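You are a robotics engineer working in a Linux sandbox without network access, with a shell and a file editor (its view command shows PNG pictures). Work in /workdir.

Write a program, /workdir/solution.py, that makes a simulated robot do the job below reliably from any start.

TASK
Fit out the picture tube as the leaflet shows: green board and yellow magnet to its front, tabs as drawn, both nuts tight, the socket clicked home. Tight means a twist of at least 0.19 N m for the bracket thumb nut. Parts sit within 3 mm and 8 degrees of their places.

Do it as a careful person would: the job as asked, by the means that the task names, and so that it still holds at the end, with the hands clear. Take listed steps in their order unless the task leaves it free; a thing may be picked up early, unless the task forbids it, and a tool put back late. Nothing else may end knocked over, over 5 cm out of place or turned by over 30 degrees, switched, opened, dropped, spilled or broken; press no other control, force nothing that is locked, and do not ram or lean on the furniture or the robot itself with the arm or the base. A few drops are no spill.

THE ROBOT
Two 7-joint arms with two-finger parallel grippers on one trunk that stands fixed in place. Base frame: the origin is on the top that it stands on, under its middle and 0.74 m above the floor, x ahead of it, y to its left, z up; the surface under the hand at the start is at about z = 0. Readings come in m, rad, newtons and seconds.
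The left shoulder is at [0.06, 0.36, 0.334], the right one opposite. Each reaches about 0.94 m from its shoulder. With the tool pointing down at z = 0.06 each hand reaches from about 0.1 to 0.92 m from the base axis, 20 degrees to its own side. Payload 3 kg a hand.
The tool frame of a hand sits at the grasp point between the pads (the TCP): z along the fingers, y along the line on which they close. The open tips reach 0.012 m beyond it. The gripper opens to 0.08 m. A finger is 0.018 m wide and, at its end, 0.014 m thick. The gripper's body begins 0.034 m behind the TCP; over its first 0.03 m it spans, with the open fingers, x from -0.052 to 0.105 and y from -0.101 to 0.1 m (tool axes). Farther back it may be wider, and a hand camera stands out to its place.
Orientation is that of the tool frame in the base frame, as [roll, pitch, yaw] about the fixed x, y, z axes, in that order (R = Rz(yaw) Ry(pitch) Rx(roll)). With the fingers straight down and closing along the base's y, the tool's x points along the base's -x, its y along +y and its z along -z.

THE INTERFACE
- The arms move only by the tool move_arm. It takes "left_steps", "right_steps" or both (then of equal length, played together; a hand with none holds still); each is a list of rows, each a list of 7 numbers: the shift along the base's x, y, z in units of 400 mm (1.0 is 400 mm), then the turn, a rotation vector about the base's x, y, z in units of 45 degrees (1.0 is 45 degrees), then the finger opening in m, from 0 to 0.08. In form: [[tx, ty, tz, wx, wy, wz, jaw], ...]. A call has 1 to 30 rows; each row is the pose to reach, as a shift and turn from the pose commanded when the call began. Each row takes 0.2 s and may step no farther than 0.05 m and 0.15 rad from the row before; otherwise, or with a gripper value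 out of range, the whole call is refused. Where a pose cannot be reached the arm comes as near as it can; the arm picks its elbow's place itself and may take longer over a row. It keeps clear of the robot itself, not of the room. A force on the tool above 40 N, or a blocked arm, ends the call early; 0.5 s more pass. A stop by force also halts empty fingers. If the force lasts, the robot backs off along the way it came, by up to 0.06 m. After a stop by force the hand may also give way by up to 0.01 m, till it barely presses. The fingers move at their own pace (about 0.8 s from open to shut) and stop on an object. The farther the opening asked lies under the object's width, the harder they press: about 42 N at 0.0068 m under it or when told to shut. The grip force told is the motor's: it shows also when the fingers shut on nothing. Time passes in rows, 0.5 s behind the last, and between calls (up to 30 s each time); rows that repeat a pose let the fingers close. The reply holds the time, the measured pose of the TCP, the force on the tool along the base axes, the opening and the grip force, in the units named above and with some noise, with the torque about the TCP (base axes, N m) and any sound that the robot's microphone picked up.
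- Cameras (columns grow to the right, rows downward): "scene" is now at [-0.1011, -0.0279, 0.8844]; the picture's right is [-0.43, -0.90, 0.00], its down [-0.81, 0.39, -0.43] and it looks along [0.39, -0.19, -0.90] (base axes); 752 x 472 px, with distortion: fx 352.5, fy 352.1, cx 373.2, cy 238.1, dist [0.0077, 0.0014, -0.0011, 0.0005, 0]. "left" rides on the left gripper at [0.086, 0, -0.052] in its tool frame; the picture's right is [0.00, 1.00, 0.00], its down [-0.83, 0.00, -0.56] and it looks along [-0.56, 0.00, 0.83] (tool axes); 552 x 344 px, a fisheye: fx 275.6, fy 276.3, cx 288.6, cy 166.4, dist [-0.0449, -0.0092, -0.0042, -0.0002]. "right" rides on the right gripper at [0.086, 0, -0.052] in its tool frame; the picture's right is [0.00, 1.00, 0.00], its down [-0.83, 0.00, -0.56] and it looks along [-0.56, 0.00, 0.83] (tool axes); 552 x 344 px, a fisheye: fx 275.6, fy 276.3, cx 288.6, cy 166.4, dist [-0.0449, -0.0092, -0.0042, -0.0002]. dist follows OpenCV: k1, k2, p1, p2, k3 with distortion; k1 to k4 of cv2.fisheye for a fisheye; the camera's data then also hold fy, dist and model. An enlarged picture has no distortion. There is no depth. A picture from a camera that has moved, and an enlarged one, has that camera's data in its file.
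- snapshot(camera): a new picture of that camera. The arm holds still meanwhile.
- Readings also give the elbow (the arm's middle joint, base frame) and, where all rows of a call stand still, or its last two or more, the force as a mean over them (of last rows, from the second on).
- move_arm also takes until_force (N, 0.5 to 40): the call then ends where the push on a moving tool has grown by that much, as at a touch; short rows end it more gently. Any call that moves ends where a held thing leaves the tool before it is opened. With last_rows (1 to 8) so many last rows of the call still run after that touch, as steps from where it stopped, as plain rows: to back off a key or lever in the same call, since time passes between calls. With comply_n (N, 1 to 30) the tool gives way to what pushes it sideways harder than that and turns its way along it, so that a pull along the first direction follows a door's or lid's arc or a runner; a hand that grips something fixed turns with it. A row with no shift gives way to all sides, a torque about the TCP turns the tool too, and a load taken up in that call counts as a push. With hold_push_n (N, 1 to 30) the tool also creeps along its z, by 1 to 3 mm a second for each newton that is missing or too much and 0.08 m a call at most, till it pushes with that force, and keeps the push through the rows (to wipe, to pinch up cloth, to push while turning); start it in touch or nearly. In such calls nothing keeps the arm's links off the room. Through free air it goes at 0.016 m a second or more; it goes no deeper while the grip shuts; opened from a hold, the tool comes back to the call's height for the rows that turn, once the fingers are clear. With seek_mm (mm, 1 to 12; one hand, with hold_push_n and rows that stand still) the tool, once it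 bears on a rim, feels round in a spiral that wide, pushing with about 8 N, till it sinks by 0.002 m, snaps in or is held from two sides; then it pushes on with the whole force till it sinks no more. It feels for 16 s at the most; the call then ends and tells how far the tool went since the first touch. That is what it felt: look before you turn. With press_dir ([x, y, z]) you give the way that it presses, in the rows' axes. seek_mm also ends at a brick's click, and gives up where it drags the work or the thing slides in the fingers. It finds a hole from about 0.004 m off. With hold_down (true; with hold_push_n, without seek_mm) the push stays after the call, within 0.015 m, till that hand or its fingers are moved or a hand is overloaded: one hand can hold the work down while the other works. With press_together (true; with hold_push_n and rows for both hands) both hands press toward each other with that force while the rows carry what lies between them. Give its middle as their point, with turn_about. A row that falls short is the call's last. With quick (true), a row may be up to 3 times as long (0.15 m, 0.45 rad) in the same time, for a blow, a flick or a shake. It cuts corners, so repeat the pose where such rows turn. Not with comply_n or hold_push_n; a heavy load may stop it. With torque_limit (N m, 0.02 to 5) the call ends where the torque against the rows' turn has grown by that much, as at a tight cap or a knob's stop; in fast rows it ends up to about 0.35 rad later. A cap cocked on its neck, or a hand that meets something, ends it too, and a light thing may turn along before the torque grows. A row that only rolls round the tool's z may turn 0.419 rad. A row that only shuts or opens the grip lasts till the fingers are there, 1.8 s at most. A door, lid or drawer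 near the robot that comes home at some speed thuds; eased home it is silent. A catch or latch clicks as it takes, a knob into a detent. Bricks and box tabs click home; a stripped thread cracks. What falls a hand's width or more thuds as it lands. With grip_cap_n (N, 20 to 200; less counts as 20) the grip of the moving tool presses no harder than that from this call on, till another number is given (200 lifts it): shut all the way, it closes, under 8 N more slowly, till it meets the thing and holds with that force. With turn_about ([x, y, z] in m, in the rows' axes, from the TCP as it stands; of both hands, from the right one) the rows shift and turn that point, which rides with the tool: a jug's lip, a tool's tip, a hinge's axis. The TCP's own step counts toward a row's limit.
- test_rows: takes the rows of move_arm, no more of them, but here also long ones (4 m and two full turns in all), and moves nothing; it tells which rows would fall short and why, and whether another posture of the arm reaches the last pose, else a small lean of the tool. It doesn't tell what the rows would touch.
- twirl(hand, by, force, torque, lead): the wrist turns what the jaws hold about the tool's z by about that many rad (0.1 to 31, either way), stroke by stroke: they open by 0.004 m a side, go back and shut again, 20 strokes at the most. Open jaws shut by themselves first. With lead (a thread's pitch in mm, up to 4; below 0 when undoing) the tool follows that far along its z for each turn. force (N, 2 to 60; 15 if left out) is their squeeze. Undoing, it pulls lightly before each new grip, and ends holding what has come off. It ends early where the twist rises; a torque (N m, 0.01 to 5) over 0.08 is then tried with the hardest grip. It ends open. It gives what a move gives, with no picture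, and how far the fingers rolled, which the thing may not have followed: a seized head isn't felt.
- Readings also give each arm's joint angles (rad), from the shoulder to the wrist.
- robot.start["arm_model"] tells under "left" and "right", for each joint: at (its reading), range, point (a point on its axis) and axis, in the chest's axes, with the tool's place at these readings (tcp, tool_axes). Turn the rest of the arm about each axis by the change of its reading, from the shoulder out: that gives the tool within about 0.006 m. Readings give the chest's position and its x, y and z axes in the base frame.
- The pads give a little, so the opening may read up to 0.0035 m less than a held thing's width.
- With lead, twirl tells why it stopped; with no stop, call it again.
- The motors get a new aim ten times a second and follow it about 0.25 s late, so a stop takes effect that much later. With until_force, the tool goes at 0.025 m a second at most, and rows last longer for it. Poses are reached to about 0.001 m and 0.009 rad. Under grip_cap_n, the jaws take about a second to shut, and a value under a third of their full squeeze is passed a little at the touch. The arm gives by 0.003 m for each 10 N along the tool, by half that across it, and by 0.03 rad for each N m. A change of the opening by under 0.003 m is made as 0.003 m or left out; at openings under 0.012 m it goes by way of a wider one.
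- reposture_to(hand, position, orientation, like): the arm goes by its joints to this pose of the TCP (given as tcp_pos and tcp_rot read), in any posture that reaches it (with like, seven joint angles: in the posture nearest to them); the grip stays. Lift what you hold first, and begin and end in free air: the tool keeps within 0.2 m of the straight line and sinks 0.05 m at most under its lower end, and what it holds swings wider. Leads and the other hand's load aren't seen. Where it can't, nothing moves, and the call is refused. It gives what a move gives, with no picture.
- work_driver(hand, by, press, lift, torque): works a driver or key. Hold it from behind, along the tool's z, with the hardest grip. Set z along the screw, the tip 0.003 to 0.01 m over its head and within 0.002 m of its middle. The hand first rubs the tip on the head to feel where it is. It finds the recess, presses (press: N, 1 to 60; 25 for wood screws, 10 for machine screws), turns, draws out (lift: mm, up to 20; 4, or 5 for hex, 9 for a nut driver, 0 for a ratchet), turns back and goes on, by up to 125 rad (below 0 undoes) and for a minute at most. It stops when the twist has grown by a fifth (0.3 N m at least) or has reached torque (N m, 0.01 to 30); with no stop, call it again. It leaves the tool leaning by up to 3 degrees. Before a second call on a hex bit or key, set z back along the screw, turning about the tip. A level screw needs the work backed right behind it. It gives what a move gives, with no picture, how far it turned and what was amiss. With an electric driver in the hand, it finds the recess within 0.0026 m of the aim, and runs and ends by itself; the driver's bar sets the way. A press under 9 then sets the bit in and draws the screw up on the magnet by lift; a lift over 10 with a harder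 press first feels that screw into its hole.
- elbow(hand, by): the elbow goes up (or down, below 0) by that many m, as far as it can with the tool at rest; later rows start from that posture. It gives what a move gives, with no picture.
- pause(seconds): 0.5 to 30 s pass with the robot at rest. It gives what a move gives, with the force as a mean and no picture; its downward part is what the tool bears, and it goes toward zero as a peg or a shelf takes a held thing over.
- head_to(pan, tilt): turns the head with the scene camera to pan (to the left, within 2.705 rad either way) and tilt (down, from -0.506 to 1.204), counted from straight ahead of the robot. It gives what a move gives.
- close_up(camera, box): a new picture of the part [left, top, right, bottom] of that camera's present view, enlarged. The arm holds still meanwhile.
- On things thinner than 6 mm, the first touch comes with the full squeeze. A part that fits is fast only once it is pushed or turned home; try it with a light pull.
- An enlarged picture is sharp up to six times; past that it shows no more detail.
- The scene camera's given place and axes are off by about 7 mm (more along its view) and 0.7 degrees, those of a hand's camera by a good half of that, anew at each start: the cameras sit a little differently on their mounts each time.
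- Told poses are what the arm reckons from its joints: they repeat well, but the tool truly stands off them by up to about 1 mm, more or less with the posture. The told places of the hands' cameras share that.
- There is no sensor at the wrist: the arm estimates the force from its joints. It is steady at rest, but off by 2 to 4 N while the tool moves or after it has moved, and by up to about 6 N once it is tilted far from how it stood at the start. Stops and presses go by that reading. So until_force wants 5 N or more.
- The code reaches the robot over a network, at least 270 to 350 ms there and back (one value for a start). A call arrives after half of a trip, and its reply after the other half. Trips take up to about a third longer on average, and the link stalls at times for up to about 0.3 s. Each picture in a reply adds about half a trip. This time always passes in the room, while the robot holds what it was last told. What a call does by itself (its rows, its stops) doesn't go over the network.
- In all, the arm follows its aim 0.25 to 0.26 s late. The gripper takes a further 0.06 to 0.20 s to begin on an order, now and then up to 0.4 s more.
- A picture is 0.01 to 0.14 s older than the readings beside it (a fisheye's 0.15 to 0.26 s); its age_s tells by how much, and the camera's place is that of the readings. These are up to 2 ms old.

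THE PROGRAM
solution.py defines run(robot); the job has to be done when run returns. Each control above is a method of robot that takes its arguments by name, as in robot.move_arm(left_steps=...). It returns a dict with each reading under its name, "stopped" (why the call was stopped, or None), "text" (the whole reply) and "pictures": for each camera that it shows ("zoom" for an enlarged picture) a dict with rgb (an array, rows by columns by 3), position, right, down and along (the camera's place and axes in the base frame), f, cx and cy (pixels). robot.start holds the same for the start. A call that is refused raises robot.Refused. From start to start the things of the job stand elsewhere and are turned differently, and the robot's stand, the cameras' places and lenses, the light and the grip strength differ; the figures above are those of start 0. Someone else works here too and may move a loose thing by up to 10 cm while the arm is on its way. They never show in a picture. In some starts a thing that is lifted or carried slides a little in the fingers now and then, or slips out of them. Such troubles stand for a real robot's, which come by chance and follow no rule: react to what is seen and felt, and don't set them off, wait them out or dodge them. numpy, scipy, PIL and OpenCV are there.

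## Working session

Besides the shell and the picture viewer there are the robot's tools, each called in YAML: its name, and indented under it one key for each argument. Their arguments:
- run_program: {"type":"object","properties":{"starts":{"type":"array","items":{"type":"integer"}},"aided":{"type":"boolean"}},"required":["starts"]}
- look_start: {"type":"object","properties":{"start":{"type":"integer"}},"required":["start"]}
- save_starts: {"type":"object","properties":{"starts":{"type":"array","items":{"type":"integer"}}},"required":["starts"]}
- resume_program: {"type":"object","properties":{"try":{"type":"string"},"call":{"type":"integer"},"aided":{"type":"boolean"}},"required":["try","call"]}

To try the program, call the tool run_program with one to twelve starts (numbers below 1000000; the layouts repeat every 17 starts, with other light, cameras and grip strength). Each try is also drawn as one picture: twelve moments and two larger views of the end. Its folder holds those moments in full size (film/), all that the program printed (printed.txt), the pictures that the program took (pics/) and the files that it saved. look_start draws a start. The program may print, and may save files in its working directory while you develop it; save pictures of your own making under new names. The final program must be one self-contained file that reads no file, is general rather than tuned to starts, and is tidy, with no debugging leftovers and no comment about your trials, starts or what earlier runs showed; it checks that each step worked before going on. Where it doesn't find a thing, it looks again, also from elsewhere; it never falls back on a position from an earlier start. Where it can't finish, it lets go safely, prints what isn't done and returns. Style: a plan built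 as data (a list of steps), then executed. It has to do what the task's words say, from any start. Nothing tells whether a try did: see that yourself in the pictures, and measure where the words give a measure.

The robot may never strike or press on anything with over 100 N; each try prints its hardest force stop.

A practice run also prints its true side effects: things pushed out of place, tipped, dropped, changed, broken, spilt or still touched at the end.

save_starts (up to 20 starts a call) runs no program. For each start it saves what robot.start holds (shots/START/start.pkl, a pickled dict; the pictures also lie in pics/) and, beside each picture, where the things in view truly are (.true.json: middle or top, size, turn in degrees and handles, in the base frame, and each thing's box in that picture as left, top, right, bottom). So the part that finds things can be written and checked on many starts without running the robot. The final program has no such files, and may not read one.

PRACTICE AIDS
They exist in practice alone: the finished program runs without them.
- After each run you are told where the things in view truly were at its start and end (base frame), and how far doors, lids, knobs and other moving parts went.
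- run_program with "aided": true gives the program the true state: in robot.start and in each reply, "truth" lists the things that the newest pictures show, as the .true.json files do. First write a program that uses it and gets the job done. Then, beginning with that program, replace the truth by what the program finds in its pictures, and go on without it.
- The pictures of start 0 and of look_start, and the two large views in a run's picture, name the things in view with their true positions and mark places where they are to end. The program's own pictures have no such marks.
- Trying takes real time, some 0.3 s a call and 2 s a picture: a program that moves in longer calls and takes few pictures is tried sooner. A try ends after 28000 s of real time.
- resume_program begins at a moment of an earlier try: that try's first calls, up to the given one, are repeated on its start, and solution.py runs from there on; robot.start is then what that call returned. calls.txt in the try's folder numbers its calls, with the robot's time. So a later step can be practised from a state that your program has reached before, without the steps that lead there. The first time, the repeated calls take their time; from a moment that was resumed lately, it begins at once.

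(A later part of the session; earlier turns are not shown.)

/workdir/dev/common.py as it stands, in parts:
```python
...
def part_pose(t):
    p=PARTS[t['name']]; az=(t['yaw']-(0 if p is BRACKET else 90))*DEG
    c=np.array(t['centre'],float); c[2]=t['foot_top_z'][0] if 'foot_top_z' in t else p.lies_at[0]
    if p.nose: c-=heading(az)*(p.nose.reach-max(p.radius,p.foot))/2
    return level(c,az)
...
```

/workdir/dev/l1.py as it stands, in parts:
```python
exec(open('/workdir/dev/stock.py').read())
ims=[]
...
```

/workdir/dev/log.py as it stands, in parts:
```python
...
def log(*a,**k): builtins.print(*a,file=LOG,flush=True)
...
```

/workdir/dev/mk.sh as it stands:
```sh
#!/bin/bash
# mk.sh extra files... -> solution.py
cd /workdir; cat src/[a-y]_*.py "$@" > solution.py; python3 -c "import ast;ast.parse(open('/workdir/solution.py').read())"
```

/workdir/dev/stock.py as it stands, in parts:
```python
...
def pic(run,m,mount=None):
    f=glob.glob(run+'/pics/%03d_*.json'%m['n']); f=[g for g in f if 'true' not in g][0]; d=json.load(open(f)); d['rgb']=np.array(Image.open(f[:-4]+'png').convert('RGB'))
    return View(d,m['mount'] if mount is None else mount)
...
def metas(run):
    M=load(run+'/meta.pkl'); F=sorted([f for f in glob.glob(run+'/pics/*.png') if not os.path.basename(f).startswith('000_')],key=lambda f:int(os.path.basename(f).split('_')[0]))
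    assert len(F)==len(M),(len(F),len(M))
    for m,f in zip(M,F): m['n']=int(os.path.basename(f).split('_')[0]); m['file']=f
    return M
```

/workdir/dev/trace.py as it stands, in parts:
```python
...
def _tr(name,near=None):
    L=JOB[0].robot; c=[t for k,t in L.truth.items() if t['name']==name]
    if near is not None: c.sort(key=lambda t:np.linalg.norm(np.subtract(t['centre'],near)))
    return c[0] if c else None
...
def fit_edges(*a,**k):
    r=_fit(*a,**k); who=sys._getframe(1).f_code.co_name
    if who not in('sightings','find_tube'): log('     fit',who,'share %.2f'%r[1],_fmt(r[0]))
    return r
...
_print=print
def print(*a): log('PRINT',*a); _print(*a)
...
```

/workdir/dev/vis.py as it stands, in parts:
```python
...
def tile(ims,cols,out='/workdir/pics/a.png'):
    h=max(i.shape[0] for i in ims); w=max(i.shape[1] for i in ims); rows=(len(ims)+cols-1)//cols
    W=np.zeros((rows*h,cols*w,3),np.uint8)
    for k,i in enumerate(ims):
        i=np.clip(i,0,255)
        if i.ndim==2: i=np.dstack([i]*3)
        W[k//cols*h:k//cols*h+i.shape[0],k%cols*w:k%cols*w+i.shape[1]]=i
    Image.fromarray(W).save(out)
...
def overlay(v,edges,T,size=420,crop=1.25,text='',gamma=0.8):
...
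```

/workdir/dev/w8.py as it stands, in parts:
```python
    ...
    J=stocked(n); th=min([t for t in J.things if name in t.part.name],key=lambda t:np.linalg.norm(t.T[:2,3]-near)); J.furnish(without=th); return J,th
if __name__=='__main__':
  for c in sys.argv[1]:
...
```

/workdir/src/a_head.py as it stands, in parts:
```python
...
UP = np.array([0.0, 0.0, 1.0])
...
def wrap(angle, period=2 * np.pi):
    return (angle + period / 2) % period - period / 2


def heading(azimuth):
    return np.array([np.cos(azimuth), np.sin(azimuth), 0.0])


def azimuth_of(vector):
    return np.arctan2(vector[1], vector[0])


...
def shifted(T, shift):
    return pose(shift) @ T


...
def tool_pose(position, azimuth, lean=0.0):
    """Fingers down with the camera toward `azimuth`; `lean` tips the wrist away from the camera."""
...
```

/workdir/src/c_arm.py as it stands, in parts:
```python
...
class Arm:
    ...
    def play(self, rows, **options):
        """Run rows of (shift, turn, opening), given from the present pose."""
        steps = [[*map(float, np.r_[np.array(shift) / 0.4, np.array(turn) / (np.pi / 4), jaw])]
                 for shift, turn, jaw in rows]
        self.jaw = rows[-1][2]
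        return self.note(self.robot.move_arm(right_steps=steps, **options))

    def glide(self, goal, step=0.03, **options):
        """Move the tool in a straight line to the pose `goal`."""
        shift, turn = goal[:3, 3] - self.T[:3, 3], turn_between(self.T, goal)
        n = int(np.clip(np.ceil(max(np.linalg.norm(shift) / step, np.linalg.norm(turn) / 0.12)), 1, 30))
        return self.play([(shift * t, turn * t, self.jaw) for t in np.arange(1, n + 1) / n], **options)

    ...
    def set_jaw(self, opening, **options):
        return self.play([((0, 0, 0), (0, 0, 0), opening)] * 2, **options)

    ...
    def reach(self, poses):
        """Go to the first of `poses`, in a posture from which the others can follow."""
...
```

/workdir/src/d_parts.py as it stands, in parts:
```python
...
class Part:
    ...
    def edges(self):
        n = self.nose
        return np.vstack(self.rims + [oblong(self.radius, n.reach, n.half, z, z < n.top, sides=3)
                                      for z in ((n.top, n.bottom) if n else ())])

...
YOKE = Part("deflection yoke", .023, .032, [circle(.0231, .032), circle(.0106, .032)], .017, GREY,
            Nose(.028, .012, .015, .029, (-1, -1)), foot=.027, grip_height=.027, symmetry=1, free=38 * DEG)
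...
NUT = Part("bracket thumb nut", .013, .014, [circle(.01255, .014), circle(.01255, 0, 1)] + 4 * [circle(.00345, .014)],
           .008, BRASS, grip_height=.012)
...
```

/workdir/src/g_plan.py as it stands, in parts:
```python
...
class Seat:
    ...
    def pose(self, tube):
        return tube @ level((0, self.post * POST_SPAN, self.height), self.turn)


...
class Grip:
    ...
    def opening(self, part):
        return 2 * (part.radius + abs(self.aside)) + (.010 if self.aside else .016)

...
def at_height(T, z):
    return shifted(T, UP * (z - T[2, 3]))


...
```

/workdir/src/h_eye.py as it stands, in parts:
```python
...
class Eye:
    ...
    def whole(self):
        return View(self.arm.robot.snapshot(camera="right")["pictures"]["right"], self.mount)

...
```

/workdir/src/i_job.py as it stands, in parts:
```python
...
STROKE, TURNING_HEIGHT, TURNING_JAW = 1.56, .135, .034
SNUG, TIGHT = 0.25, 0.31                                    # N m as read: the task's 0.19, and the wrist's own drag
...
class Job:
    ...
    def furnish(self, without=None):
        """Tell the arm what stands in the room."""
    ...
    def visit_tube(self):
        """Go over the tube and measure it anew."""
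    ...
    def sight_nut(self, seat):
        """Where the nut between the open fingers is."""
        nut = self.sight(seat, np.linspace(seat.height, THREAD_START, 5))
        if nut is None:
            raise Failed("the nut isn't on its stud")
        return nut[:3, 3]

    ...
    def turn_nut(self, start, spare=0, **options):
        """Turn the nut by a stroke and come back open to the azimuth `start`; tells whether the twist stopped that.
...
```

```bash
cd /workdir; cat > dev/e2.py <<'E'

def _yaw(J,seat):
    J.eye.whole(); t=_tr('bracket thumb nut',seat.pose(J.tube)[:3,3]); return t['yaw'],t['centre'][2],_tr('picture tube')['yaw']
def _exp(J,seat):
    J.visit_tube()
    arm, centre = J.arm, at_height(seat.pose(J.tube), TURNING_HEIGHT)[:3, 3]
    outward = azimuth_of(centre - J.tube[:3, 3])
    start, way = outward + STROKE / 2, [tool_pose(centre + heading(outward) * d, outward) for d in (.05, .025, 0)]
    J.furnish(without=seat); arm.set_jaw(NUT.opening())
    arm.reach(way + [tool_pose(centre, outward + t * STROKE) for t in (.25, .5, .25, 0, -.25, -.5)])
    arm.glide(way[-1], step=.01, until_force=8)
    arm.glide(tool_pose((*J.sight_nut(seat)[:2], TURNING_HEIGHT), start))
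    arm.set_jaw(TURNING_JAW); Z=np.zeros(3)
    for _ in range(15):
        r=J.turn_nut(start,spare=2,torque_limit=SNUG); z=J.sight_nut(seat)[2]
        if z<seat.height+(.0015 if r else .0005): break
    for _ in range(3): J.turn_nut(start,torque_limit=SNUG)
    y=_yaw(J,seat); y0=y[0]-y[2]
    def stroke(h,jaw,P,ang,n=3,pos=False):
        arm.set_jaw(TURNING_JAW); xy=J.sight_nut(seat)[:2]
        for _ in range(2): arm.glide(tool_pose((*xy,h),outward+ang/2))
        arm.set_jaw(jaw); o={}; s=Z
        if pos:
            for _ in range(3): arm.play([(-UP*np.clip((P-arm.force[2])*.0003,0,.006),Z,jaw)]*3)
        elif P: o=dict(hold_push_n=P)
        arm.play([(s,Z,jaw)]*(6 if o else 1)+[(s,-UP*ang*t,jaw) for t in np.r_[np.arange(1,n+1)/n,1]],**o); f,z,d=arm.force[2],arm.T[2,3],np.linalg.norm(arm.T[:2,3]-xy)
        if jaw or pos: arm.glide(shifted(arm.T,UP*(.012 if pos else .003)))
        arm.set_jaw(TURNING_JAW); y=_yaw(J,seat)
        return '%d(f%.0f z%.1f d%.1f)'%(wrap(y0-y[0]+y[2],360),f,z*1000-100,d*1000)
    A=[(.135,0,0,.6,3),(.135,0,14,.6,3),(.135,0,20,.6,3),(.135,0,20,.6,10),(.140,.020,30,.6,3),(.140,.023,30,.6,3),(.140,.021,35,.6,3,True)]
    B=[(.129,0,0,.6,3),(.129,0,10,.6,3),(.129,0,15,.6,3),(.129,0,15,.6,10),(.129,0,20,.6,3),(.129,0,26,.6,3),(.128,0,22,.6,3,True)]
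    for m in (A if seat.post==1 else B):
        back=stroke(.129,0,18,-.35)
        _print(m,back.split('(')[0],*[stroke(*m) for _ in range(3)],'tube',_tr('picture tube')['yaw'])
    arm.glide(at_height(arm.T,TURNING_HEIGHT)); arm.set_jaw(NUT.opening()); arm.glide(tool_pose(arm.T[:3, 3], outward)); arm.glide(way[0], step=.015)
PLAN=[(s[0],_exp,*s[2:]) if 'tighten' in s[0] else s for s in PLAN]
E
dev/mk.sh dev/log.py dev/trace.py dev/res.py dev/e2.py
```

```text
(no output)
```

resume_program:
  try: "042_start11"
  call: 161
  aided: true

```text
start 11: the program ran to its end; ended at 1055 s after 399 calls; force stops 0; side effects: none; picture: runs/045_start11/film.png
truly, at the start (base frame, m): rubber cushion ring middle [0.157, -0.099, 0.004], turned 14.0 degrees; deflection yoke middle [0.397, -0.2, 0.016], turned 121.0 degrees; yoke bracket middle [0.249, -0.482, 0.017], turned -4.0 degrees; red centring ring middle [0.405, -0.385, 0.004], turned 57.0 degrees; blue centring ring middle [0.417, -0.097, 0.004], turned 31.0 degrees; focus magnet middle [0.275, -0.047, 0.007], turned -100.0 degrees; ion trap middle [0.186, -0.036, 0.005], turned -62.0 degrees; bracket thumb nut middle [0.167, -0.555, 0.007], turned -102.0 degrees; bracket thumb nut middle [0.238, -0.57, 0.007], turned -74.0 degrees; neck socket middle [0.379, -0.446, 0.009], turned -141.0 degrees; bracket rest middle [0.249, -0.482, 0.007], turned -94.0 degrees; tall glass tube middle [0.229, -0.648, 0.053], turned -90.0 degrees; picture tube middle [0.257, -0.35, 0.086], turned -90.0 degrees; yellow coil can middle [0.177, -0.648, 0.037], turned -90.0 degrees; black metal tube middle [0.229, -0.698, 0.036], turned -90.0 degrees; picture tube leaflet middle [0.587, -0.318, 0.133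], turned -92.0 degrees
truly, at the end (base frame, m): deflection yoke middle [0.253, -0.357, 0.092], turned -95.0 degrees; yoke bracket middle [0.254, -0.357, 0.111], turned 85.0 degrees; red centring ring middle [0.405, -0.385, 0.004], turned 57.0 degrees; blue centring ring middle [0.417, -0.097, 0.004], turned 31.0 degrees; focus magnet middle [0.275, -0.047, 0.007], turned -100.0 degrees; ion trap middle [0.186, -0.036, 0.005], turned -62.0 degrees; bracket thumb nut middle [0.259, -0.291, 0.126], turned -147.0 degrees; bracket thumb nut middle [0.248, -0.423, 0.12], turned -131.0 degrees; neck socket middle [0.379, -0.446, 0.009], turned -141.0 degrees; picture tube middle [0.254, -0.357, 0.086], turned -95.0 degrees; bracket rest middle [0.249, -0.482, 0.007], turned -94.0 degrees; tall glass tube middle [0.229, -0.648, 0.053], turned -90.0 degrees; yellow coil can middle [0.177, -0.648, 0.037], turned -90.0 degrees; tube shield middle [0.125, -0.648, 0.043], turned -90.0 degrees; miniature tube middle [0.073, -0.648, 0.035], turned -90.0 degrees; left tube block middle [0.125, -0.673, 0.008], turned -90.0 degrees
(0.135, 0, 0, 0.6, 3) -3 -2(f1 z34.7 d1.5) -1(f2 z35.0 d0.9) -1(f1 z35.5 d1.5) tube -91.0
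tighten a bracket thumb nut: the nut isn't on its stud
(0.135, 0, 0, 0.6, 3) -20 10(f1 z35.2 d1.1) 13(f2 z34.8 d1.0) 13(f-0 z35.9 d1.0) tube -92.0
tighten a bracket thumb nut: the nut isn't on its stud
(0.135, 0, 0, 0.6, 3) -2 0(f1 z35.2 d1.0) -1(f1 z35.3 d0.8) 0(f2 z34.8 d1.1) tube -93.0
tighten a bracket thumb nut: the nut isn't on its stud
tighten a bracket thumb nut: the nut isn't on its stud
(0.135, 0, 0, 0.6, 3) -17 -2(f0 z34.9 d1.3) -2(f1 z35.2 d1.7) -1(f1 z35.0 d0.7) tube -95.0
tighten a bracket thumb nut: the nut isn't on its stud
Not done: tighten a bracket thumb nut; tighten a bracket thumb nut; fit the red centring ring; fit the blue centring ring; fit the focus magnet; fit the ion trap; fit the neck socket; take the hand clear
```

```bash
cd /workdir; grep -v "repost\|close_up\|fit sight\|^sight" runs/045_start11/log.txt | sed 's/move_a //; s/stopped in row/row/; s/(right hand).*//; s/ (.*) p=/ /; s/az.*truth//' | awk '/PRINT/{n++} n==1' | cut -c1-120 | head -75; grep -v "repost\|close_up\|^sight" runs/045_start11/log.txt | sed 's/move_a //' | grep -m1 -B22 PRINT | cut -c1-120
```

```text
PRINT tighten a bracket thumb nut: the nut isn't on its stud
back_off
   #112 t=583 [0.2558, -0.4154, 0.1682] w=0.0339 g=0 F=[0.3, 2.6, 0.7] Tz=-0.06  right hand out of reach, approached as 
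visit_tube
gauge_tube
     fit gauge_tube share 0.75 (256.0 -352.5 -0.2) az 179.0 tilt 0.0
  -> tube (256.6 -352.1 0.0)  ([0.257, -0.353, 0.086], -91.0)
   #118 t=594 [0.3003, -0.3479, 0.2221] w=0.0418 g=0 F=[1.0, 2.1, 0.6] Tz=0.0 
   #122 t=604 [0.2551, -0.4183, 0.1349] w=0.0418 g=0 F=[-0.7, 1.1, 1.4] Tz=0.03 
  -> seen (254.8 -418.0 113.1)  ([0.255, -0.419, 0.12], -128.0, 0)
   #124 t=606 [0.2552, -0.4181, 0.1351] w=0.0418 g=0 F=[0.0, 1.0, 0.2] Tz=0.02 
   #125 t=608 [0.2551, -0.418, 0.1349] w=0.0339 g=0 F=[-0.2, 1.0, 0.5] Tz=0.02 
turn_nut -0.8086577853489905
   #126 t=610 [0.255, -0.4181, 0.1348] w=0.0246 g=22 F=[-0.9, 0.5, 0.3] Tz=-0.06 
   #127 t=611 [0.2554, -0.4186, 0.1349] w=0.0246 g=22 F=[-3.3, -1.0, 0.8] Tz=0.08 row 4 
   #128 t=613 [0.2557, -0.4177, 0.1349] w=0.0345 g=0 F=[-1.2, 2.6, 0.3] Tz=0.04 
   #129 t=615 [0.2558, -0.4182, 0.1345] w=0.0345 g=0 F=[0.3, 2.2, 1.2] Tz=-0.08 
  -> seen (254.6 -419.0 113.8)  ([0.255, -0.419, 0.12], -128.0, 0)
turn_nut -0.8086577853489905
   #131 t=617 [0.2551, -0.4187, 0.1346] w=0.0246 g=21 F=[-1.6, -0.5, 1.1] Tz=-0.04 
   #132 t=619 [0.2553, -0.4173, 0.1342] w=0.0249 g=22 F=[-0.3, 3.2, 1.3] Tz=0.04 row 4 
   #133 t=621 [0.2553, -0.4173, 0.1342] w=0.0348 g=0 F=[0.3, 2.7, 1.2] Tz=-0.07 
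   #134 t=623 [0.2556, -0.4177, 0.1349] w=0.0348 g=0 F=[0.5, 2.2, 1.0] Tz=0.02 
turn_nut -0.8086577853489905
   #135 t=624 [0.2551, -0.418, 0.1348] w=0.0246 g=22 F=[-0.8, -1.7, 1.0] Tz=-0.03 
   #136 t=627 [0.2561, -0.4187, 0.1349] w=0.0246 g=22 F=[2.5, -0.5, 0.7] Tz=0.08 
   #137 t=628 [0.2554, -0.4178, 0.135] w=0.0345 g=0 F=[-1.2, 1.2, 0.8] Tz=-0.1 
   #138 t=630 [0.2552, -0.4177, 0.1349] w=0.0345 g=0 F=[0.0, 1.5, 1.0] Tz=-0.08 
turn_nut -0.8086577853489905
   #139 t=632 [0.2549, -0.4181, 0.135] w=0.0246 g=22 F=[-1.6, 0.2, 1.5] Tz=0.06 
   #140 t=634 [0.2553, -0.4185, 0.1351] w=0.0246 g=22 F=[-1.1, -0.7, 1.0] Tz=-0.03 row 3 
   #141 t=635 [0.2547, -0.4176, 0.135] w=0.0345 g=0 F=[-1.1, 1.7, 0.9] Tz=-0.02 
   #142 t=637 [0.2549, -0.4186, 0.1349] w=0.0345 g=0 F=[0.8, 2.2, 0.1] Tz=-0.07 
   #143 snapshot 
   #144 t=639 [0.2549, -0.4186, 0.1349] w=0.0345 g=0 F=[0.9, 2.1, 0.0] Tz=-0.06 
  -> seen (254.7 -418.9 113.5)  ([0.255, -0.419, 0.12], -130.0, 0)
   #146 t=642 [0.2546, -0.4185, 0.1285] w=0.0345 g=0 F=[1.5, 2.5, 0.8] Tz=-0.03 
   #147 t=643 [0.2549, -0.4184, 0.1295] w=0.0345 g=0 F=[1.6, 2.2, 1.0] Tz=-0.11 
   #148 t=645 [0.2555, -0.4187, 0.1295] w=0.0253 g=22 F=[2.5, 0.6, 1.3] Tz=-0.04 
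   #149 t=648 [0.2554, -0.4189, 0.1277] w=0.0253 g=22 F=[-3.9, 3.4, 18.7] Tz=-0.14 
   #150 t=650 [0.2553, -0.4189, 0.1276] w=0.0343 g=0 F=[0.8, 1.9, 1.1] Tz=-0.09 
   #151 snapshot 
   #152 t=652 [0.2553, -0.4189, 0.1277] w=0.0343 g=0 F=[0.6, 1.8, 1.4] Tz=-0.09 
  -> seen (254.0 -418.0 113.1)  ([0.255, -0.419, 0.12], -110.0, 0)
   #154 t=653 [0.2536, -0.4182, 0.1312] w=0.0343 g=0 F=[0.7, 0.7, 1.3] Tz=-0.05 
   #155 t=654 [0.2538, -0.4182, 0.1343] w=0.0343 g=0 F=[-0.4, 2.1, 1.4] Tz=-0.21 
   #156 t=656 [0.2544, -0.418, 0.1353] w=0.0249 g=22 F=[2.0, 2.4, 1.1] Tz=-0.17 
   #157 t=658 [0.255, -0.4183, 0.1352] w=0.0251 g=22 F=[5.4, 1.7, 0.9] Tz=-0.01 
   #158 t=660 [0.255, -0.4183, 0.1351] w=0.0341 g=0 F=[-0.2, 1.8, 0.9] Tz=-0.12 
   #159 snapshot 
   #160 t=661 [0.255, -0.4183, 0.1351] w=0.0341 g=0 F=[-0.2, 1.8, 1.0] Tz=-0.13 
  -> seen (254.1 -417.4 112.5)  ([0.254, -0.419, 0.12], -141.0, 0)
   #162 t=664 [0.2534, -0.4169, 0.1345] w=0.0341 g=0 F=[0.5, 1.9, 0.6] Tz=-0.03 
   #163 t=665 [0.254, -0.4179, 0.1346] w=0.0341 g=0 F=[0.3, 1.4, 0.3] Tz=-0.06 
   #164 t=666 [0.254, -0.4174, 0.1347] w=0.0249 g=22 F=[2.0, 3.5, 0.7] Tz=-0.04 
   #165 t=668 [0.255, -0.4179, 0.1348] w=0.0249 g=22 F=[4.4, 0.5, 1.8] Tz=0.04 
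   #166 t=670 [0.255, -0.4179, 0.1348] w=0.0339 g=0 F=[0.0, 1.7, 1.6] Tz=-0.06 
   #167 snapshot 
   #168 t=672 [0.255, -0.4179, 0.1348] w=0.0339 g=0 F=[0.2, 1.5, 1.8] Tz=-0.07 
  -> seen (253.9 -417.7 112.6)  ([0.254, -0.419, 0.12], -144.0, 0)
   #170 t=675 [0.2531, -0.4172, 0.1349] w=0.0339 g=0 F=[0.1, 1.8, 0.6] Tz=-0.01 
   #171 t=676 [0.2529, -0.4174, 0.1358] w=0.0339 g=0 F=[0.6, 2.2, 0.4] Tz=-0.02 
   #172 t=677 [0.2539, -0.4182, 0.1358] w=0.0246 g=22 F=[1.7, 3.6, 0.5] Tz=0.13 
   #173 t=679 [0.2548, -0.4182, 0.1359] w=0.0246 g=22 F=[4.4, 2.6, -0.1] Tz=0.19 
   #174 t=681 [0.2547, -0.4182, 0.1359] w=0.0337 g=0 F=[-0.3, 2.5, 0.1] Tz=0.02 
   #175 snapshot 
   #176 t=683 [0.2548, -0.4183, 0.1359] w=0.0337 g=0 F=[-0.4, 2.4, -0.2] Tz=0.02 
  -> seen (253.7 -417.8 112.6)  ([0.254, -0.42, 0.12], -144.0, 0)
   #178 t=685 [0.2523, -0.4167, 0.1281] w=0.0337 g=0 F=[-0.9, 1.0, 2.7] Tz=0.0 
   #179 t=686 [0.2534, -0.4184, 0.1295] w=0.0337 g=0 F=[-1.0, 2.3, 0.7] Tz=-0.19 
   #180 t=687 [0.2542, -0.4185, 0.1293] w=0.0249 g=22 F=[2.7, 1.6, 1.3] Tz=0.0 
   #181 t=690 [0.2538, -0.4186, 0.1277] w=0.0246 g=22 F=[-5.3, 2.2, 18.0] Tz=0.07 
   #182 t=692 [0.2537, -0.4186, 0.1276] w=0.0337 g=0 F=[-0.5, 2.5, 0.0] Tz=0.07 
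   #183 snapshot 
   #184 t=694 [0.2538, -0.4186, 0.1277] w=0.0337 g=0 F=[-0.5, 2.1, 0.0] Tz=0.08 
   #100 t=566 (1.8) p=[0.257, -0.4155, 0.1355] w=0.0339 g=0 F=[0.1, 2.4, 0.4] Tz=-0.07 
   #101 snapshot 
   #102 t=568 (0.7) p=[0.257, -0.4155, 0.1355] w=0.0339 g=0 F=[0.0, 2.6, 0.3] Tz=-0.06 
     fit sight share 0.68 (255.7 -415.9 112.0) az -179.7 tilt 0.0
     fit sight share 0.32 (256.9 -415.4 114.1) az -179.7 tilt 0.0
     fit sight share 0.22 (256.4 -416.0 116.2) az -179.7 tilt 0.0
     fit sight share 0.21 (257.2 -415.4 117.3) az -179.7 tilt 0.0
     fit sight share 0.22 (258.2 -416.2 121.3) az -179.7 tilt 0.0
  -> seen (255.7 -415.9 112.0) az -179.7 tilt 0.0 truth ([0.256, -0.418, 0.12], -144.0, 0)
   #104 t=570 (1.1) p=[0.2541, -0.4161, 0.1289] w=0.0339 g=0 F=[0.2, 1.6, 1.2] Tz=0.08 
   #105 t=571 (0.7) p=[0.2553, -0.4158, 0.1291] w=0.0339 g=0 F=[0.6, 1.5, 0.8] Tz=0.02 
   #106 t=573 (1.6) p=[0.2565, -0.4162, 0.1291] w=0.0249 g=22 F=[3.3, 1.0, 1.4] Tz=0.1 
   #107 t=576 (4.3) p=[0.2554, -0.4159, 0.1275] w=0.0249 g=21 F=[-3.2, 3.5, 17.9] Tz=-0.14 
   #108 t=578 (2.5) p=[0.2554, -0.4159, 0.1275] w=0.0339 g=0 F=[0.1, 2.6, 2.3] Tz=-0.01 
   #109 snapshot 
   #110 t=580 (0.7) p=[0.2554, -0.4159, 0.1275] w=0.0339 g=0 F=[0.1, 2.4, 2.2] Tz=-0.01 
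     fit sight share 0.26 (256.5 -415.8 112.7) az -179.7 tilt 0.0
     fit sight share 0.29 (256.7 -415.5 113.3) az -179.7 tilt 0.0
     fit sight share 0.27 (257.5 -415.3 117.2) az -179.7 tilt 0.0
     fit sight share 0.27 (257.5 -415.3 117.2) az -179.7 tilt 0.0
     fit sight share 0.23 (257.5 -415.5 120.2) az -179.7 tilt 0.0
  -> seen False truth ([0.255, -0.419, 0.12], -128.0, 0)
PRINT tighten a bracket thumb nut: the nut isn't on its stud
```

```bash
cd /workdir; python3 - <<'E'
s=open('dev/e2.py').read()
s=s.replace("for _ in range(3): J.turn_nut(start,torque_limit=SNUG)","for _ in range(2): J.turn_nut(start)")
s=s.replace("""        arm.set_jaw(TURNING_JAW); xy=J.sight_nut(seat)[:2]
        for _ in range(2): arm.glide(tool_pose((*xy,h),outward+ang/2))
""","""        arm.set_jaw(TURNING_JAW); xy=arm.T[:2,3].copy()
        arm.glide(tool_pose((*xy,h),outward+ang/2))
        if abs(arm.T[2,3]-h)>.001: arm.glide(tool_pose((*xy,h),outward+ang/2))
""")
s=s.replace("""        back=stroke(.129,0,18,-.35)
        _print(m,back.split('(')[0],*""","""        _print(m,*""")
s=s.replace("B=[(.129,0,0,.6,3),","B=[(.135,0,0,.6,10),(.129,0,0,.6,3),")
open('dev/e2.py','w').write(s)
E
dev/mk.sh dev/log.py dev/trace.py dev/res.py dev/e2.py
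```

```text
(no output)
```

resume_program:
  try: "042_start11"
  call: 161
  aided: true

```text
start 11: the program ran to its end; ended at 1184 s after 459 calls; force stops 12, the hardest at 42 N; side effects: none; picture: runs/046_start11/film.png
truly, at the start (base frame, m): rubber cushion ring middle [0.157, -0.099, 0.004], turned 14.0 degrees; deflection yoke middle [0.397, -0.2, 0.016], turned 121.0 degrees; yoke bracket middle [0.249, -0.482, 0.017], turned -4.0 degrees; red centring ring middle [0.405, -0.385, 0.004], turned 57.0 degrees; blue centring ring middle [0.417, -0.097, 0.004], turned 31.0 degrees; focus magnet middle [0.275, -0.047, 0.007], turned -100.0 degrees; ion trap middle [0.186, -0.036, 0.005], turned -62.0 degrees; bracket thumb nut middle [0.167, -0.555, 0.007], turned -102.0 degrees; bracket thumb nut middle [0.238, -0.57, 0.007], turned -74.0 degrees; neck socket middle [0.379, -0.446, 0.009], turned -141.0 degrees; bracket rest middle [0.249, -0.482, 0.007], turned -94.0 degrees; tall glass tube middle [0.229, -0.648, 0.053], turned -90.0 degrees; picture tube middle [0.257, -0.35, 0.086], turned -90.0 degrees; yellow coil can middle [0.177, -0.648, 0.037], turned -90.0 degrees; black metal tube middle [0.229, -0.698, 0.036], turned -90.0 degrees; picture tube leaflet middle [0.587, -0.318, 0.133], turned -92.0 degrees
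truly, at the end (base frame, m): rubber cushion ring middle [0.258, -0.346, 0.072], turned -21.0 degrees; deflection yoke middle [0.257, -0.345, 0.092], turned -91.0 degrees; yoke bracket middle [0.258, -0.345, 0.111], turned 89.0 degrees; red centring ring middle [0.405, -0.385, 0.004], turned 57.0 degrees; blue centring ring middle [0.417, -0.097, 0.004], turned 31.0 degrees; focus magnet middle [0.275, -0.047, 0.007], turned -100.0 degrees; ion trap middle [0.186, -0.036, 0.005], turned -62.0 degrees; bracket thumb nut middle [0.259, -0.279, 0.12], turned -171.0 degrees; bracket thumb nut middle [0.256, -0.411, 0.12], turned -150.0 degrees; neck socket middle [0.379, -0.446, 0.009], turned -141.0 degrees; picture tube middle [0.257, -0.345, 0.086], turned -91.0 degrees; bracket rest middle [0.249, -0.482, 0.007], turned -94.0 degrees; channel knob middle [0.24, 0.045, 0.01], turned -90.0 degrees; detent star middle [0.32, 0.06, 0.006], turned -90.0 degrees; picture tube leaflet middle [0.587, -0.318, 0.133], turned -92.0 degrees; nylon collar middle [0.25, 0.105, 0.005], turned -90.0 degrees
(0.135, 0, 0, 0.6, 3) 1(f0 z35.5 d0.1) 1(f2 z35.0 d0.1) 1(f1 z35.0 d0.7) tube -90.0
(0.135, 0, 14, 0.6, 3) 1(f16 z33.8 d0.4) 2(f14 z33.7 d0.2) 2(f15 z33.5 d0.6) tube -90.0
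(0.135, 0, 20, 0.6, 3) 2(f19 z33.7 d0.5) 2(f19 z33.6 d0.2) 2(f18 z27.7 d0.4) tube -90.0
(0.135, 0, 20, 0.6, 10) 3(f19 z33.6 d0.6) 4(f19 z27.5 d0.9) 4(f14 z30.8 d0.5) tube -90.0
(0.14, 0.02, 30, 0.6, 3) 4(f27 z39.7 d2.1) 4(f3 z39.8 d1.7) 5(f26 z39.7 d2.5) tube -89.0
(0.14, 0.023, 30, 0.6, 3) 4(f32 z39.4 d4.1) 4(f31 z39.4 d3.3) 4(f28 z39.2 d1.1) tube -89.0
(0.14, 0.021, 35, 0.6, 3, True) 4(f1 z39.6 d0.7) 4(f5 z39.7 d1.4) 4(f6 z39.6 d0.6) tube -89.0
(0.135, 0, 0, 0.6, 10) 0(f2 z35.0 d0.1) 1(f2 z34.4 d0.1) 0(f1 z35.2 d0.2) tube -89.0
(0.129, 0, 0, 0.6, 3) 1(f0 z29.5 d0.1) 2(f4 z29.1 d0.9) 1(f2 z28.8 d0.8) tube -89.0
(0.129, 0, 10, 0.6, 3) 2(f9 z27.7 d0.4) 2(f9 z27.7 d0.9) 3(f9 z27.7 d0.7) tube -89.0
(0.129, 0, 15, 0.6, 3) 3(f15 z27.6 d1.6) 3(f14 z27.6 d0.8) 4(f15 z27.7 d0.1) tube -89.0
(0.129, 0, 15, 0.6, 10) 4(f15 z27.2 d2.4) 5(f18 z25.9 d0.8) 6(f13 z27.7 d0.4) tube -89.0
(0.129, 0, 20, 0.6, 3) 6(f21 z27.5 d1.1) 7(f22 z27.6 d0.7) 7(f0 z25.8 d1.1) tube -92.0
(0.129, 0, 26, 0.6, 3) 7(f4 z26.0 d1.2) 7(f3 z25.8 d1.5) 7(f2 z25.7 d1.1) tube -92.0
(0.128, 0, 22, 0.6, 3, True) 7(f2 z25.9 d1.1) 7(f28 z27.1 d0.7) 8(f26 z27.3 d0.4) tube -91.0
The picture tube is fitted out.
```

```bash
cd /workdir; grep -v "close_up\|fit sight\|^sight" runs/042_start12/log.txt | sed 's/move_a //; s/stopped in row/row/; s/(right hand).*//; s/ (.*) p=/ /; s/az.*truth//' | grep -m1 -B6 -A14 turn_nut | cut -c1-150; for r in runs/042_start*; do grep -A3 "^sight deflection yoke" $r/log.txt | grep seen | cut -c1-130 | sed "s/^/${r:9}/"; done
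```

```text
   #152 repost t=308 [0.4469, -0.5426, 0.2394] w=0.0416 g=0 F=[-0.4, -1.9, 0.2] Tz=0.41 q=[-0.97, -0.34, 0.71, 2.73, -1.11, 0.62, 0.22] 
   #153 repost t=310 [0.3643, -0.5141, 0.1504] w=0.0416 g=0 F=[0.6, 0.3, -0.7] Tz=0.12 q=[-1.71, -0.3, 1.1, 2.75, -2.2, -0.18, 0.42] 
   #154 repost t=312 [0.2578, -0.4654, 0.1346] w=0.0416 g=0 F=[0.6, -1.5, -1.5] Tz=0.12 q=[-1.94, -0.21, 1.29, 2.76, -2.69, -0.48, 0.51] 
   #155 t=315 [0.2566, -0.4164, 0.1351] w=0.0416 g=0 F=[0.5, -1.8, -1.3] Tz=-0.02 
  -> seen (256.8 -416.0 119.2)  ([0.257, -0.416, 0.126], -130.0, 0)
   #157 t=318 [0.2567, -0.4162, 0.135] w=0.0416 g=0 F=[1.8, -1.7, -1.4] Tz=0.12 
turn_nut -0.78988584216961
   #158 t=319 [0.2567, -0.4162, 0.135] w=0.0336 g=0 F=[1.6, -1.6, -1.2] Tz=0.12 
   #159 t=321 [0.2565, -0.4164, 0.135] w=0.0252 g=27 F=[0.8, -2.9, -1.0] Tz=0.2 
   #160 t=323 [0.2563, -0.4164, 0.1347] w=0.0252 g=27 F=[-3.4, -3.5, -1.4] Tz=0.23 
   #161 t=325 [0.2563, -0.4164, 0.1346] w=0.0339 g=0 F=[-0.4, -1.0, -0.9] Tz=0.21 
   #162 t=334 [0.2567, -0.4156, 0.1354] w=0.0339 g=0 F=[0.9, -1.0, -0.7] Tz=-0.08 
   #163 t=336 [0.2564, -0.4161, 0.1354] w=0.0252 g=27 F=[-0.7, -2.8, -0.5] Tz=-0.11 
   #164 t=338 [0.2565, -0.4159, 0.1351] w=0.0252 g=27 F=[0.1, -1.3, 0.1] Tz=0.06 row 5 
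   #165 t=339 [0.2565, -0.4159, 0.135] w=0.0339 g=0 F=[-0.3, -1.1, -0.2] Tz=0.04 
   #166 t=341 [0.2566, -0.416, 0.135] w=0.0339 g=0 F=[0.3, -2.6, -2.2] Tz=0.06 
   #167 t=343 [0.2566, -0.4164, 0.1349] w=0.0252 g=27 F=[-0.5, -3.0, -2.0] Tz=0.06 
   #168 t=346 [0.2563, -0.4164, 0.1321] w=0.0252 g=27 F=[-2.7, 0.3, 14.2] Tz=0.3 
   #169 t=348 [0.2563, -0.4164, 0.1322] w=0.0343 g=0 F=[-0.2, -1.0, 0.5] Tz=0.28 
   REFUSED move_arm row 1 steps farther than a row can; nothing moved []
   #170 t=350 [0.2562, -0.4164, 0.1321] w=0.0423 g=0 F=[-0.3, -1.0, 0.5] Tz=0.28 
start0  -> seen (256.4 -400.1 76.1) az -178.4 tilt 0.0 truth ([0.256, -0.4, 0.092], -90.0, 0)
start1  -> seen (256.1 -250.0 76.0) az 179.9 tilt 0.0 truth ([0.256, -0.25, 0.092], -90.0, 0)
start11  -> seen (256.2 -349.5 75.8) az 179.7 tilt 0.0 truth ([0.256, -0.35, 0.092], -91.0, 0)
start12  -> seen (257.5 -349.3 75.9) az 177.8 tilt 0.0 truth ([0.257, -0.349, 0.092], -94.0, 0)
start14  -> seen (257.0 -350.7 75.9) az -177.5 tilt 0.0 truth ([0.256, -0.35, 0.092], -86.0, 0)
start16  -> seen (257.0 -349.6 75.7) az -177.5 tilt 0.0 truth ([0.257, -0.35, 0.092], -89.0, 0)
start2  -> seen (256.3 -449.3 75.7) az 178.1 tilt 0.0 truth ([0.256, -0.45, 0.092], -96.0, 0)
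start3  -> seen (255.8 -399.6 76.0) az -178.7 tilt 0.0 truth ([0.256, -0.4, 0.092], -90.0, 0)
start5  -> seen (255.1 -350.4 75.4) az -178.2 tilt 0.0 truth ([0.256, -0.35, 0.092], -88.0, 0)
start6  -> seen (257.6 -400.2 75.8) az -178.3 tilt 0.0 truth ([0.256, -0.4, 0.092], -87.0, 0)
start7  -> seen (256.9 -350.5 75.4) az -179.0 tilt 0.0 truth ([0.256, -0.35, 0.092], -91.0, 0)
start9  -> seen (256.7 -351.4 75.7) az -177.0 tilt 0.0 truth ([0.257, -0.351, 0.092], -85.0, 0)
```

```bash
cd /workdir; for r in runs/042_start* runs/034_start*; do python3 - $r <<'E'
import sys,re
L=open(sys.argv[1]+'/log.txt').read(); L=L[L.index('fit deflection yoke'):]; L=L[:L.index('fit yoke bracket')]
g=lambda pat:re.findall(pat,L)
ch=g(r'pick deflection yoke.*(side \S+ lean \S+)'); s=g(r"sightings deflection yoke \['(\S+) .*? az (\S+)"); h=g(r'-> held .* az (\S+) tilt (\S+) truth \(\[.*\], (\S+), (\S+)\)'); sh=g(r'fit gauge_hold share (\S+)'); e=g(r'-> seen .*az (\S+) .*truth \(\[.*\], (\S+), ')
tu=g(r'-> tube .* az (\S+) tilt'); w=lambda a:(float(a)+180)%360-180
print(sys.argv[1][5:],ch[-1],'share',s[-1][0],sh[0],'held err %.1f tilt %s/%s'%(w(float(h[-1][0])-float(h[-1][2])+90),h[-1][1],h[-1][3]),'tube %.1f'%w(float(tu[-1])-180),'end truth %.0f seen %.1f'%(w(float(e[-1][1])+90),w(float(e[-1][0])-180)))
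E
done; grep -v "close_up\|repost" runs/042_start2/log.txt | grep -m1 -A28 "^thread deflection" | cut -c1-140
```

```text
042_start0 side 18 lean 40 share 0.84 0.86 held err 0.1 tilt 0.2/0 tube 0.3 end truth 0 seen 1.6
042_start1 side -15 lean 45 share 0.92 0.84 held err -0.6 tilt 0.1/0 tube -0.2 end truth 0 seen -0.1
042_start11 side 33 lean 35 share 0.92 0.87 held err 0.8 tilt 0.2/0 tube 0.2 end truth -1 seen -0.3
042_start12 side 33 lean 40 share 0.88 0.87 held err 0.4 tilt 0.3/1 tube -0.1 end truth -4 seen -2.2
042_start14 side -12 lean 40 share 0.88 0.84 held err -3.2 tilt 0.2/0 tube 0.1 end truth 4 seen 2.5
042_start16 side -12 lean 40 share 0.95 0.88 held err 0.2 tilt 0.3/0 tube 0.3 end truth 1 seen 2.5
042_start2 side 5 lean 35 share 0.90 0.84 held err 6.4 tilt 0.2/0 tube 0.5 end truth -6 seen -1.9
042_start3 side 18 lean 40 share 0.87 0.86 held err 0.8 tilt 0.1/0 tube 0.2 end truth 0 seen 1.3
042_start5 side -13 lean 40 share 0.90 0.87 held err -1.6 tilt 0.2/0 tube 0.3 end truth 2 seen 1.8
042_start6 side -12 lean 40 share 0.89 0.81 held err -3.2 tilt 0.1/0 tube 0.3 end truth 3 seen 1.7
042_start7 side 33 lean 40 share 0.88 0.84 held err 0.3 tilt 0.2/0 tube 0.1 end truth -1 seen 1.0
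042_start9 side -28 lean 35 share 0.91 0.79 held err -3.8 tilt 0.2/2 tube 0.4 end truth 5 seen 3.0
034_start1 side -16 lean 45 share 0.92 0.85 held err 0.2 tilt 0.2/0 tube 0.3 end truth 0 seen 0.6
034_start10 side 19 lean 40 share 0.88 0.86 held err 0.1 tilt 0.1/0 tube -0.2 end truth 1 seen 1.1
034_start13 side -25 lean 40 share 0.92 0.86 held err 0.2 tilt 0.3/0 tube 0.1 end truth 0 seen 1.3
034_start15 side 21 lean 40 share 0.92 0.85 held err -2.0 tilt 0.1/0 tube -0.3 end truth 1 seen -0.5
034_start16 side -13 lean 40 share 0.96 0.91 held err 0.2 tilt 0.2/0 tube 0.6 end truth 0 seen -0.6
034_start4 side 15 lean 35 share 0.90 0.84 held err -0.3 tilt 0.2/0 tube -0.2 end truth 0 seen 1.3
thread deflection yoke (256.5 -449.2 76.0) az -179.5 tilt 0.0 [0. 0.]
gauge_hold
     fit gauge_hold share 0.84 (301.1 -444.1 180.1) az -178.6 tilt 0.2
     fit gauge_hold share 0.84 (301.0 -444.1 180.2) az -178.7 tilt 0.4
     fit gauge_hold share 0.84 (301.0 -444.1 180.2) az -178.6 tilt 0.4
  -> held (301.1 -444.1 180.1) az -178.6 tilt 0.2 truth ([0.301, -0.445, 0.196], -95.0, 0)
gauge_tube
     fit gauge_tube share 0.74 (256.7 -449.3 0.1) az -179.5 tilt 0.0
  -> tube (256.4 -449.3 0.0) az -179.5 tilt 0.0 truth ([0.257, -0.45, 0.086], -90.0)
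   #107 move_a t=222 (3.2) p=[0.2586, -0.4501, 0.2111] w=0.0449 g=30 F=[1.5, -0.3, 0.0] Tz=0.06 
   #108 move_a t=224 (3.3) p=[0.2572, -0.4499, 0.1978] w=0.0449 g=30 F=[0.0, -1.8, 1.2] Tz=0.08 
   #109 move_a t=229 (10.0) p=[0.258, -0.4503, 0.1382] w=0.0449 g=29 F=[-0.1, -0.6, 2.2] Tz=0.1 
release
   #110 move_a t=230 (1.8) p=[0.2579, -0.4504, 0.1381] w=0.0619 g=0 F=[-0.5, -0.7, 4.0] Tz=0.14 
   #111 move_a t=232 (1.5) p=[0.258, -0.4507, 0.2193] w=0.0619 g=0 F=[0.7, -1.5, 0.1] Tz=0.1 
inspect deflection yoke
sight deflection yoke [0.076]
     fit sight share 0.77 (256.3 -449.3 75.7) az 178.1 tilt 0.0
  -> seen (256.3 -449.3 75.7) az 178.1 tilt 0.0 truth ([0.256, -0.45, 0.092], -96.0, 0)
STEP 6 fit the yoke bracket call 112
fit yoke bracket
fetch yoke bracket
ways yoke bracket yoke bracket(227.5 -593.0 14.0) az 1.3 tilt 0.0
pick yoke bracket(227.5 -593.0 14.0) az 1.3 tilt 0.0 score 0.224 side 0 lean 40 slide -0.070
   #113 move_a t=234 (1.9) p=[0.2578, -0.4505, 0.2191] w=0.0540 g=0 F=[1.4, -1.7, 0.5] Tz=0.06 
look_at yoke bracket(227.5 -593.0 14.0) az 1.3 tilt 0.0
     sightings yoke bracket ['0.68 (228.3 -590.4 13.6) az 1.5 tilt 0.0', '0.52 (235.9 -590.4 11.3) az 1.5 tilt 0.0']
   #118 move_a t=247 (3.5) p=[0.1562, -0.5924, 0.038] w=0.0540 g=0 F=[1.7, 2.0, 2.3] Tz=-0.19 
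   #119 move_a t=249 (3.7) p=[0.1564, -0.5925, 0.0222] w=0.0540 g=0 F=[0.5, 1.0, 2.9] Tz=-0.12 
```

```bash
cd /workdir; cat > dev/v13.py <<'E'
exec(open('/workdir/dev/stock.py').read())
def yokes(runs):
    for run in runs:
        M=metas(run)
        a=[m for m in M if m['who']=='look_at' and m['fitted']==1][-1]; b=[m for m in M if m['who']=='gauge_hold' and m['held']=='deflection yoke'][-1]; c=[m for m in M if m['who']=='sight' and m['fitted']==2][0]
        for m in (a,b,c):
            t=m['truth']['deflection yoke']; T=part_pose(t); T[2,3]=t['centre'][2]-.016
            yield run,m,pic(run,m),T
if __name__=='__main__':
    ims=[]
    for run,m,v,T in yokes(['/workdir/runs/042_start%d'%n for n in (2,9,14,0)]):
        F,s=fit_edges([v],YOKE.edges(),T,(.002,.002,.002,0,0,0),.002); ims.append(overlay(v,YOKE.edges(),F,400,1.2,run[-7:]+m['who']))
    tile([ims[i*3+j] for j in range(3) for i in range(4)],4)
E
OMP_NUM_THREADS=1 python3 dev/v13.py
```

```text
(no output)
```

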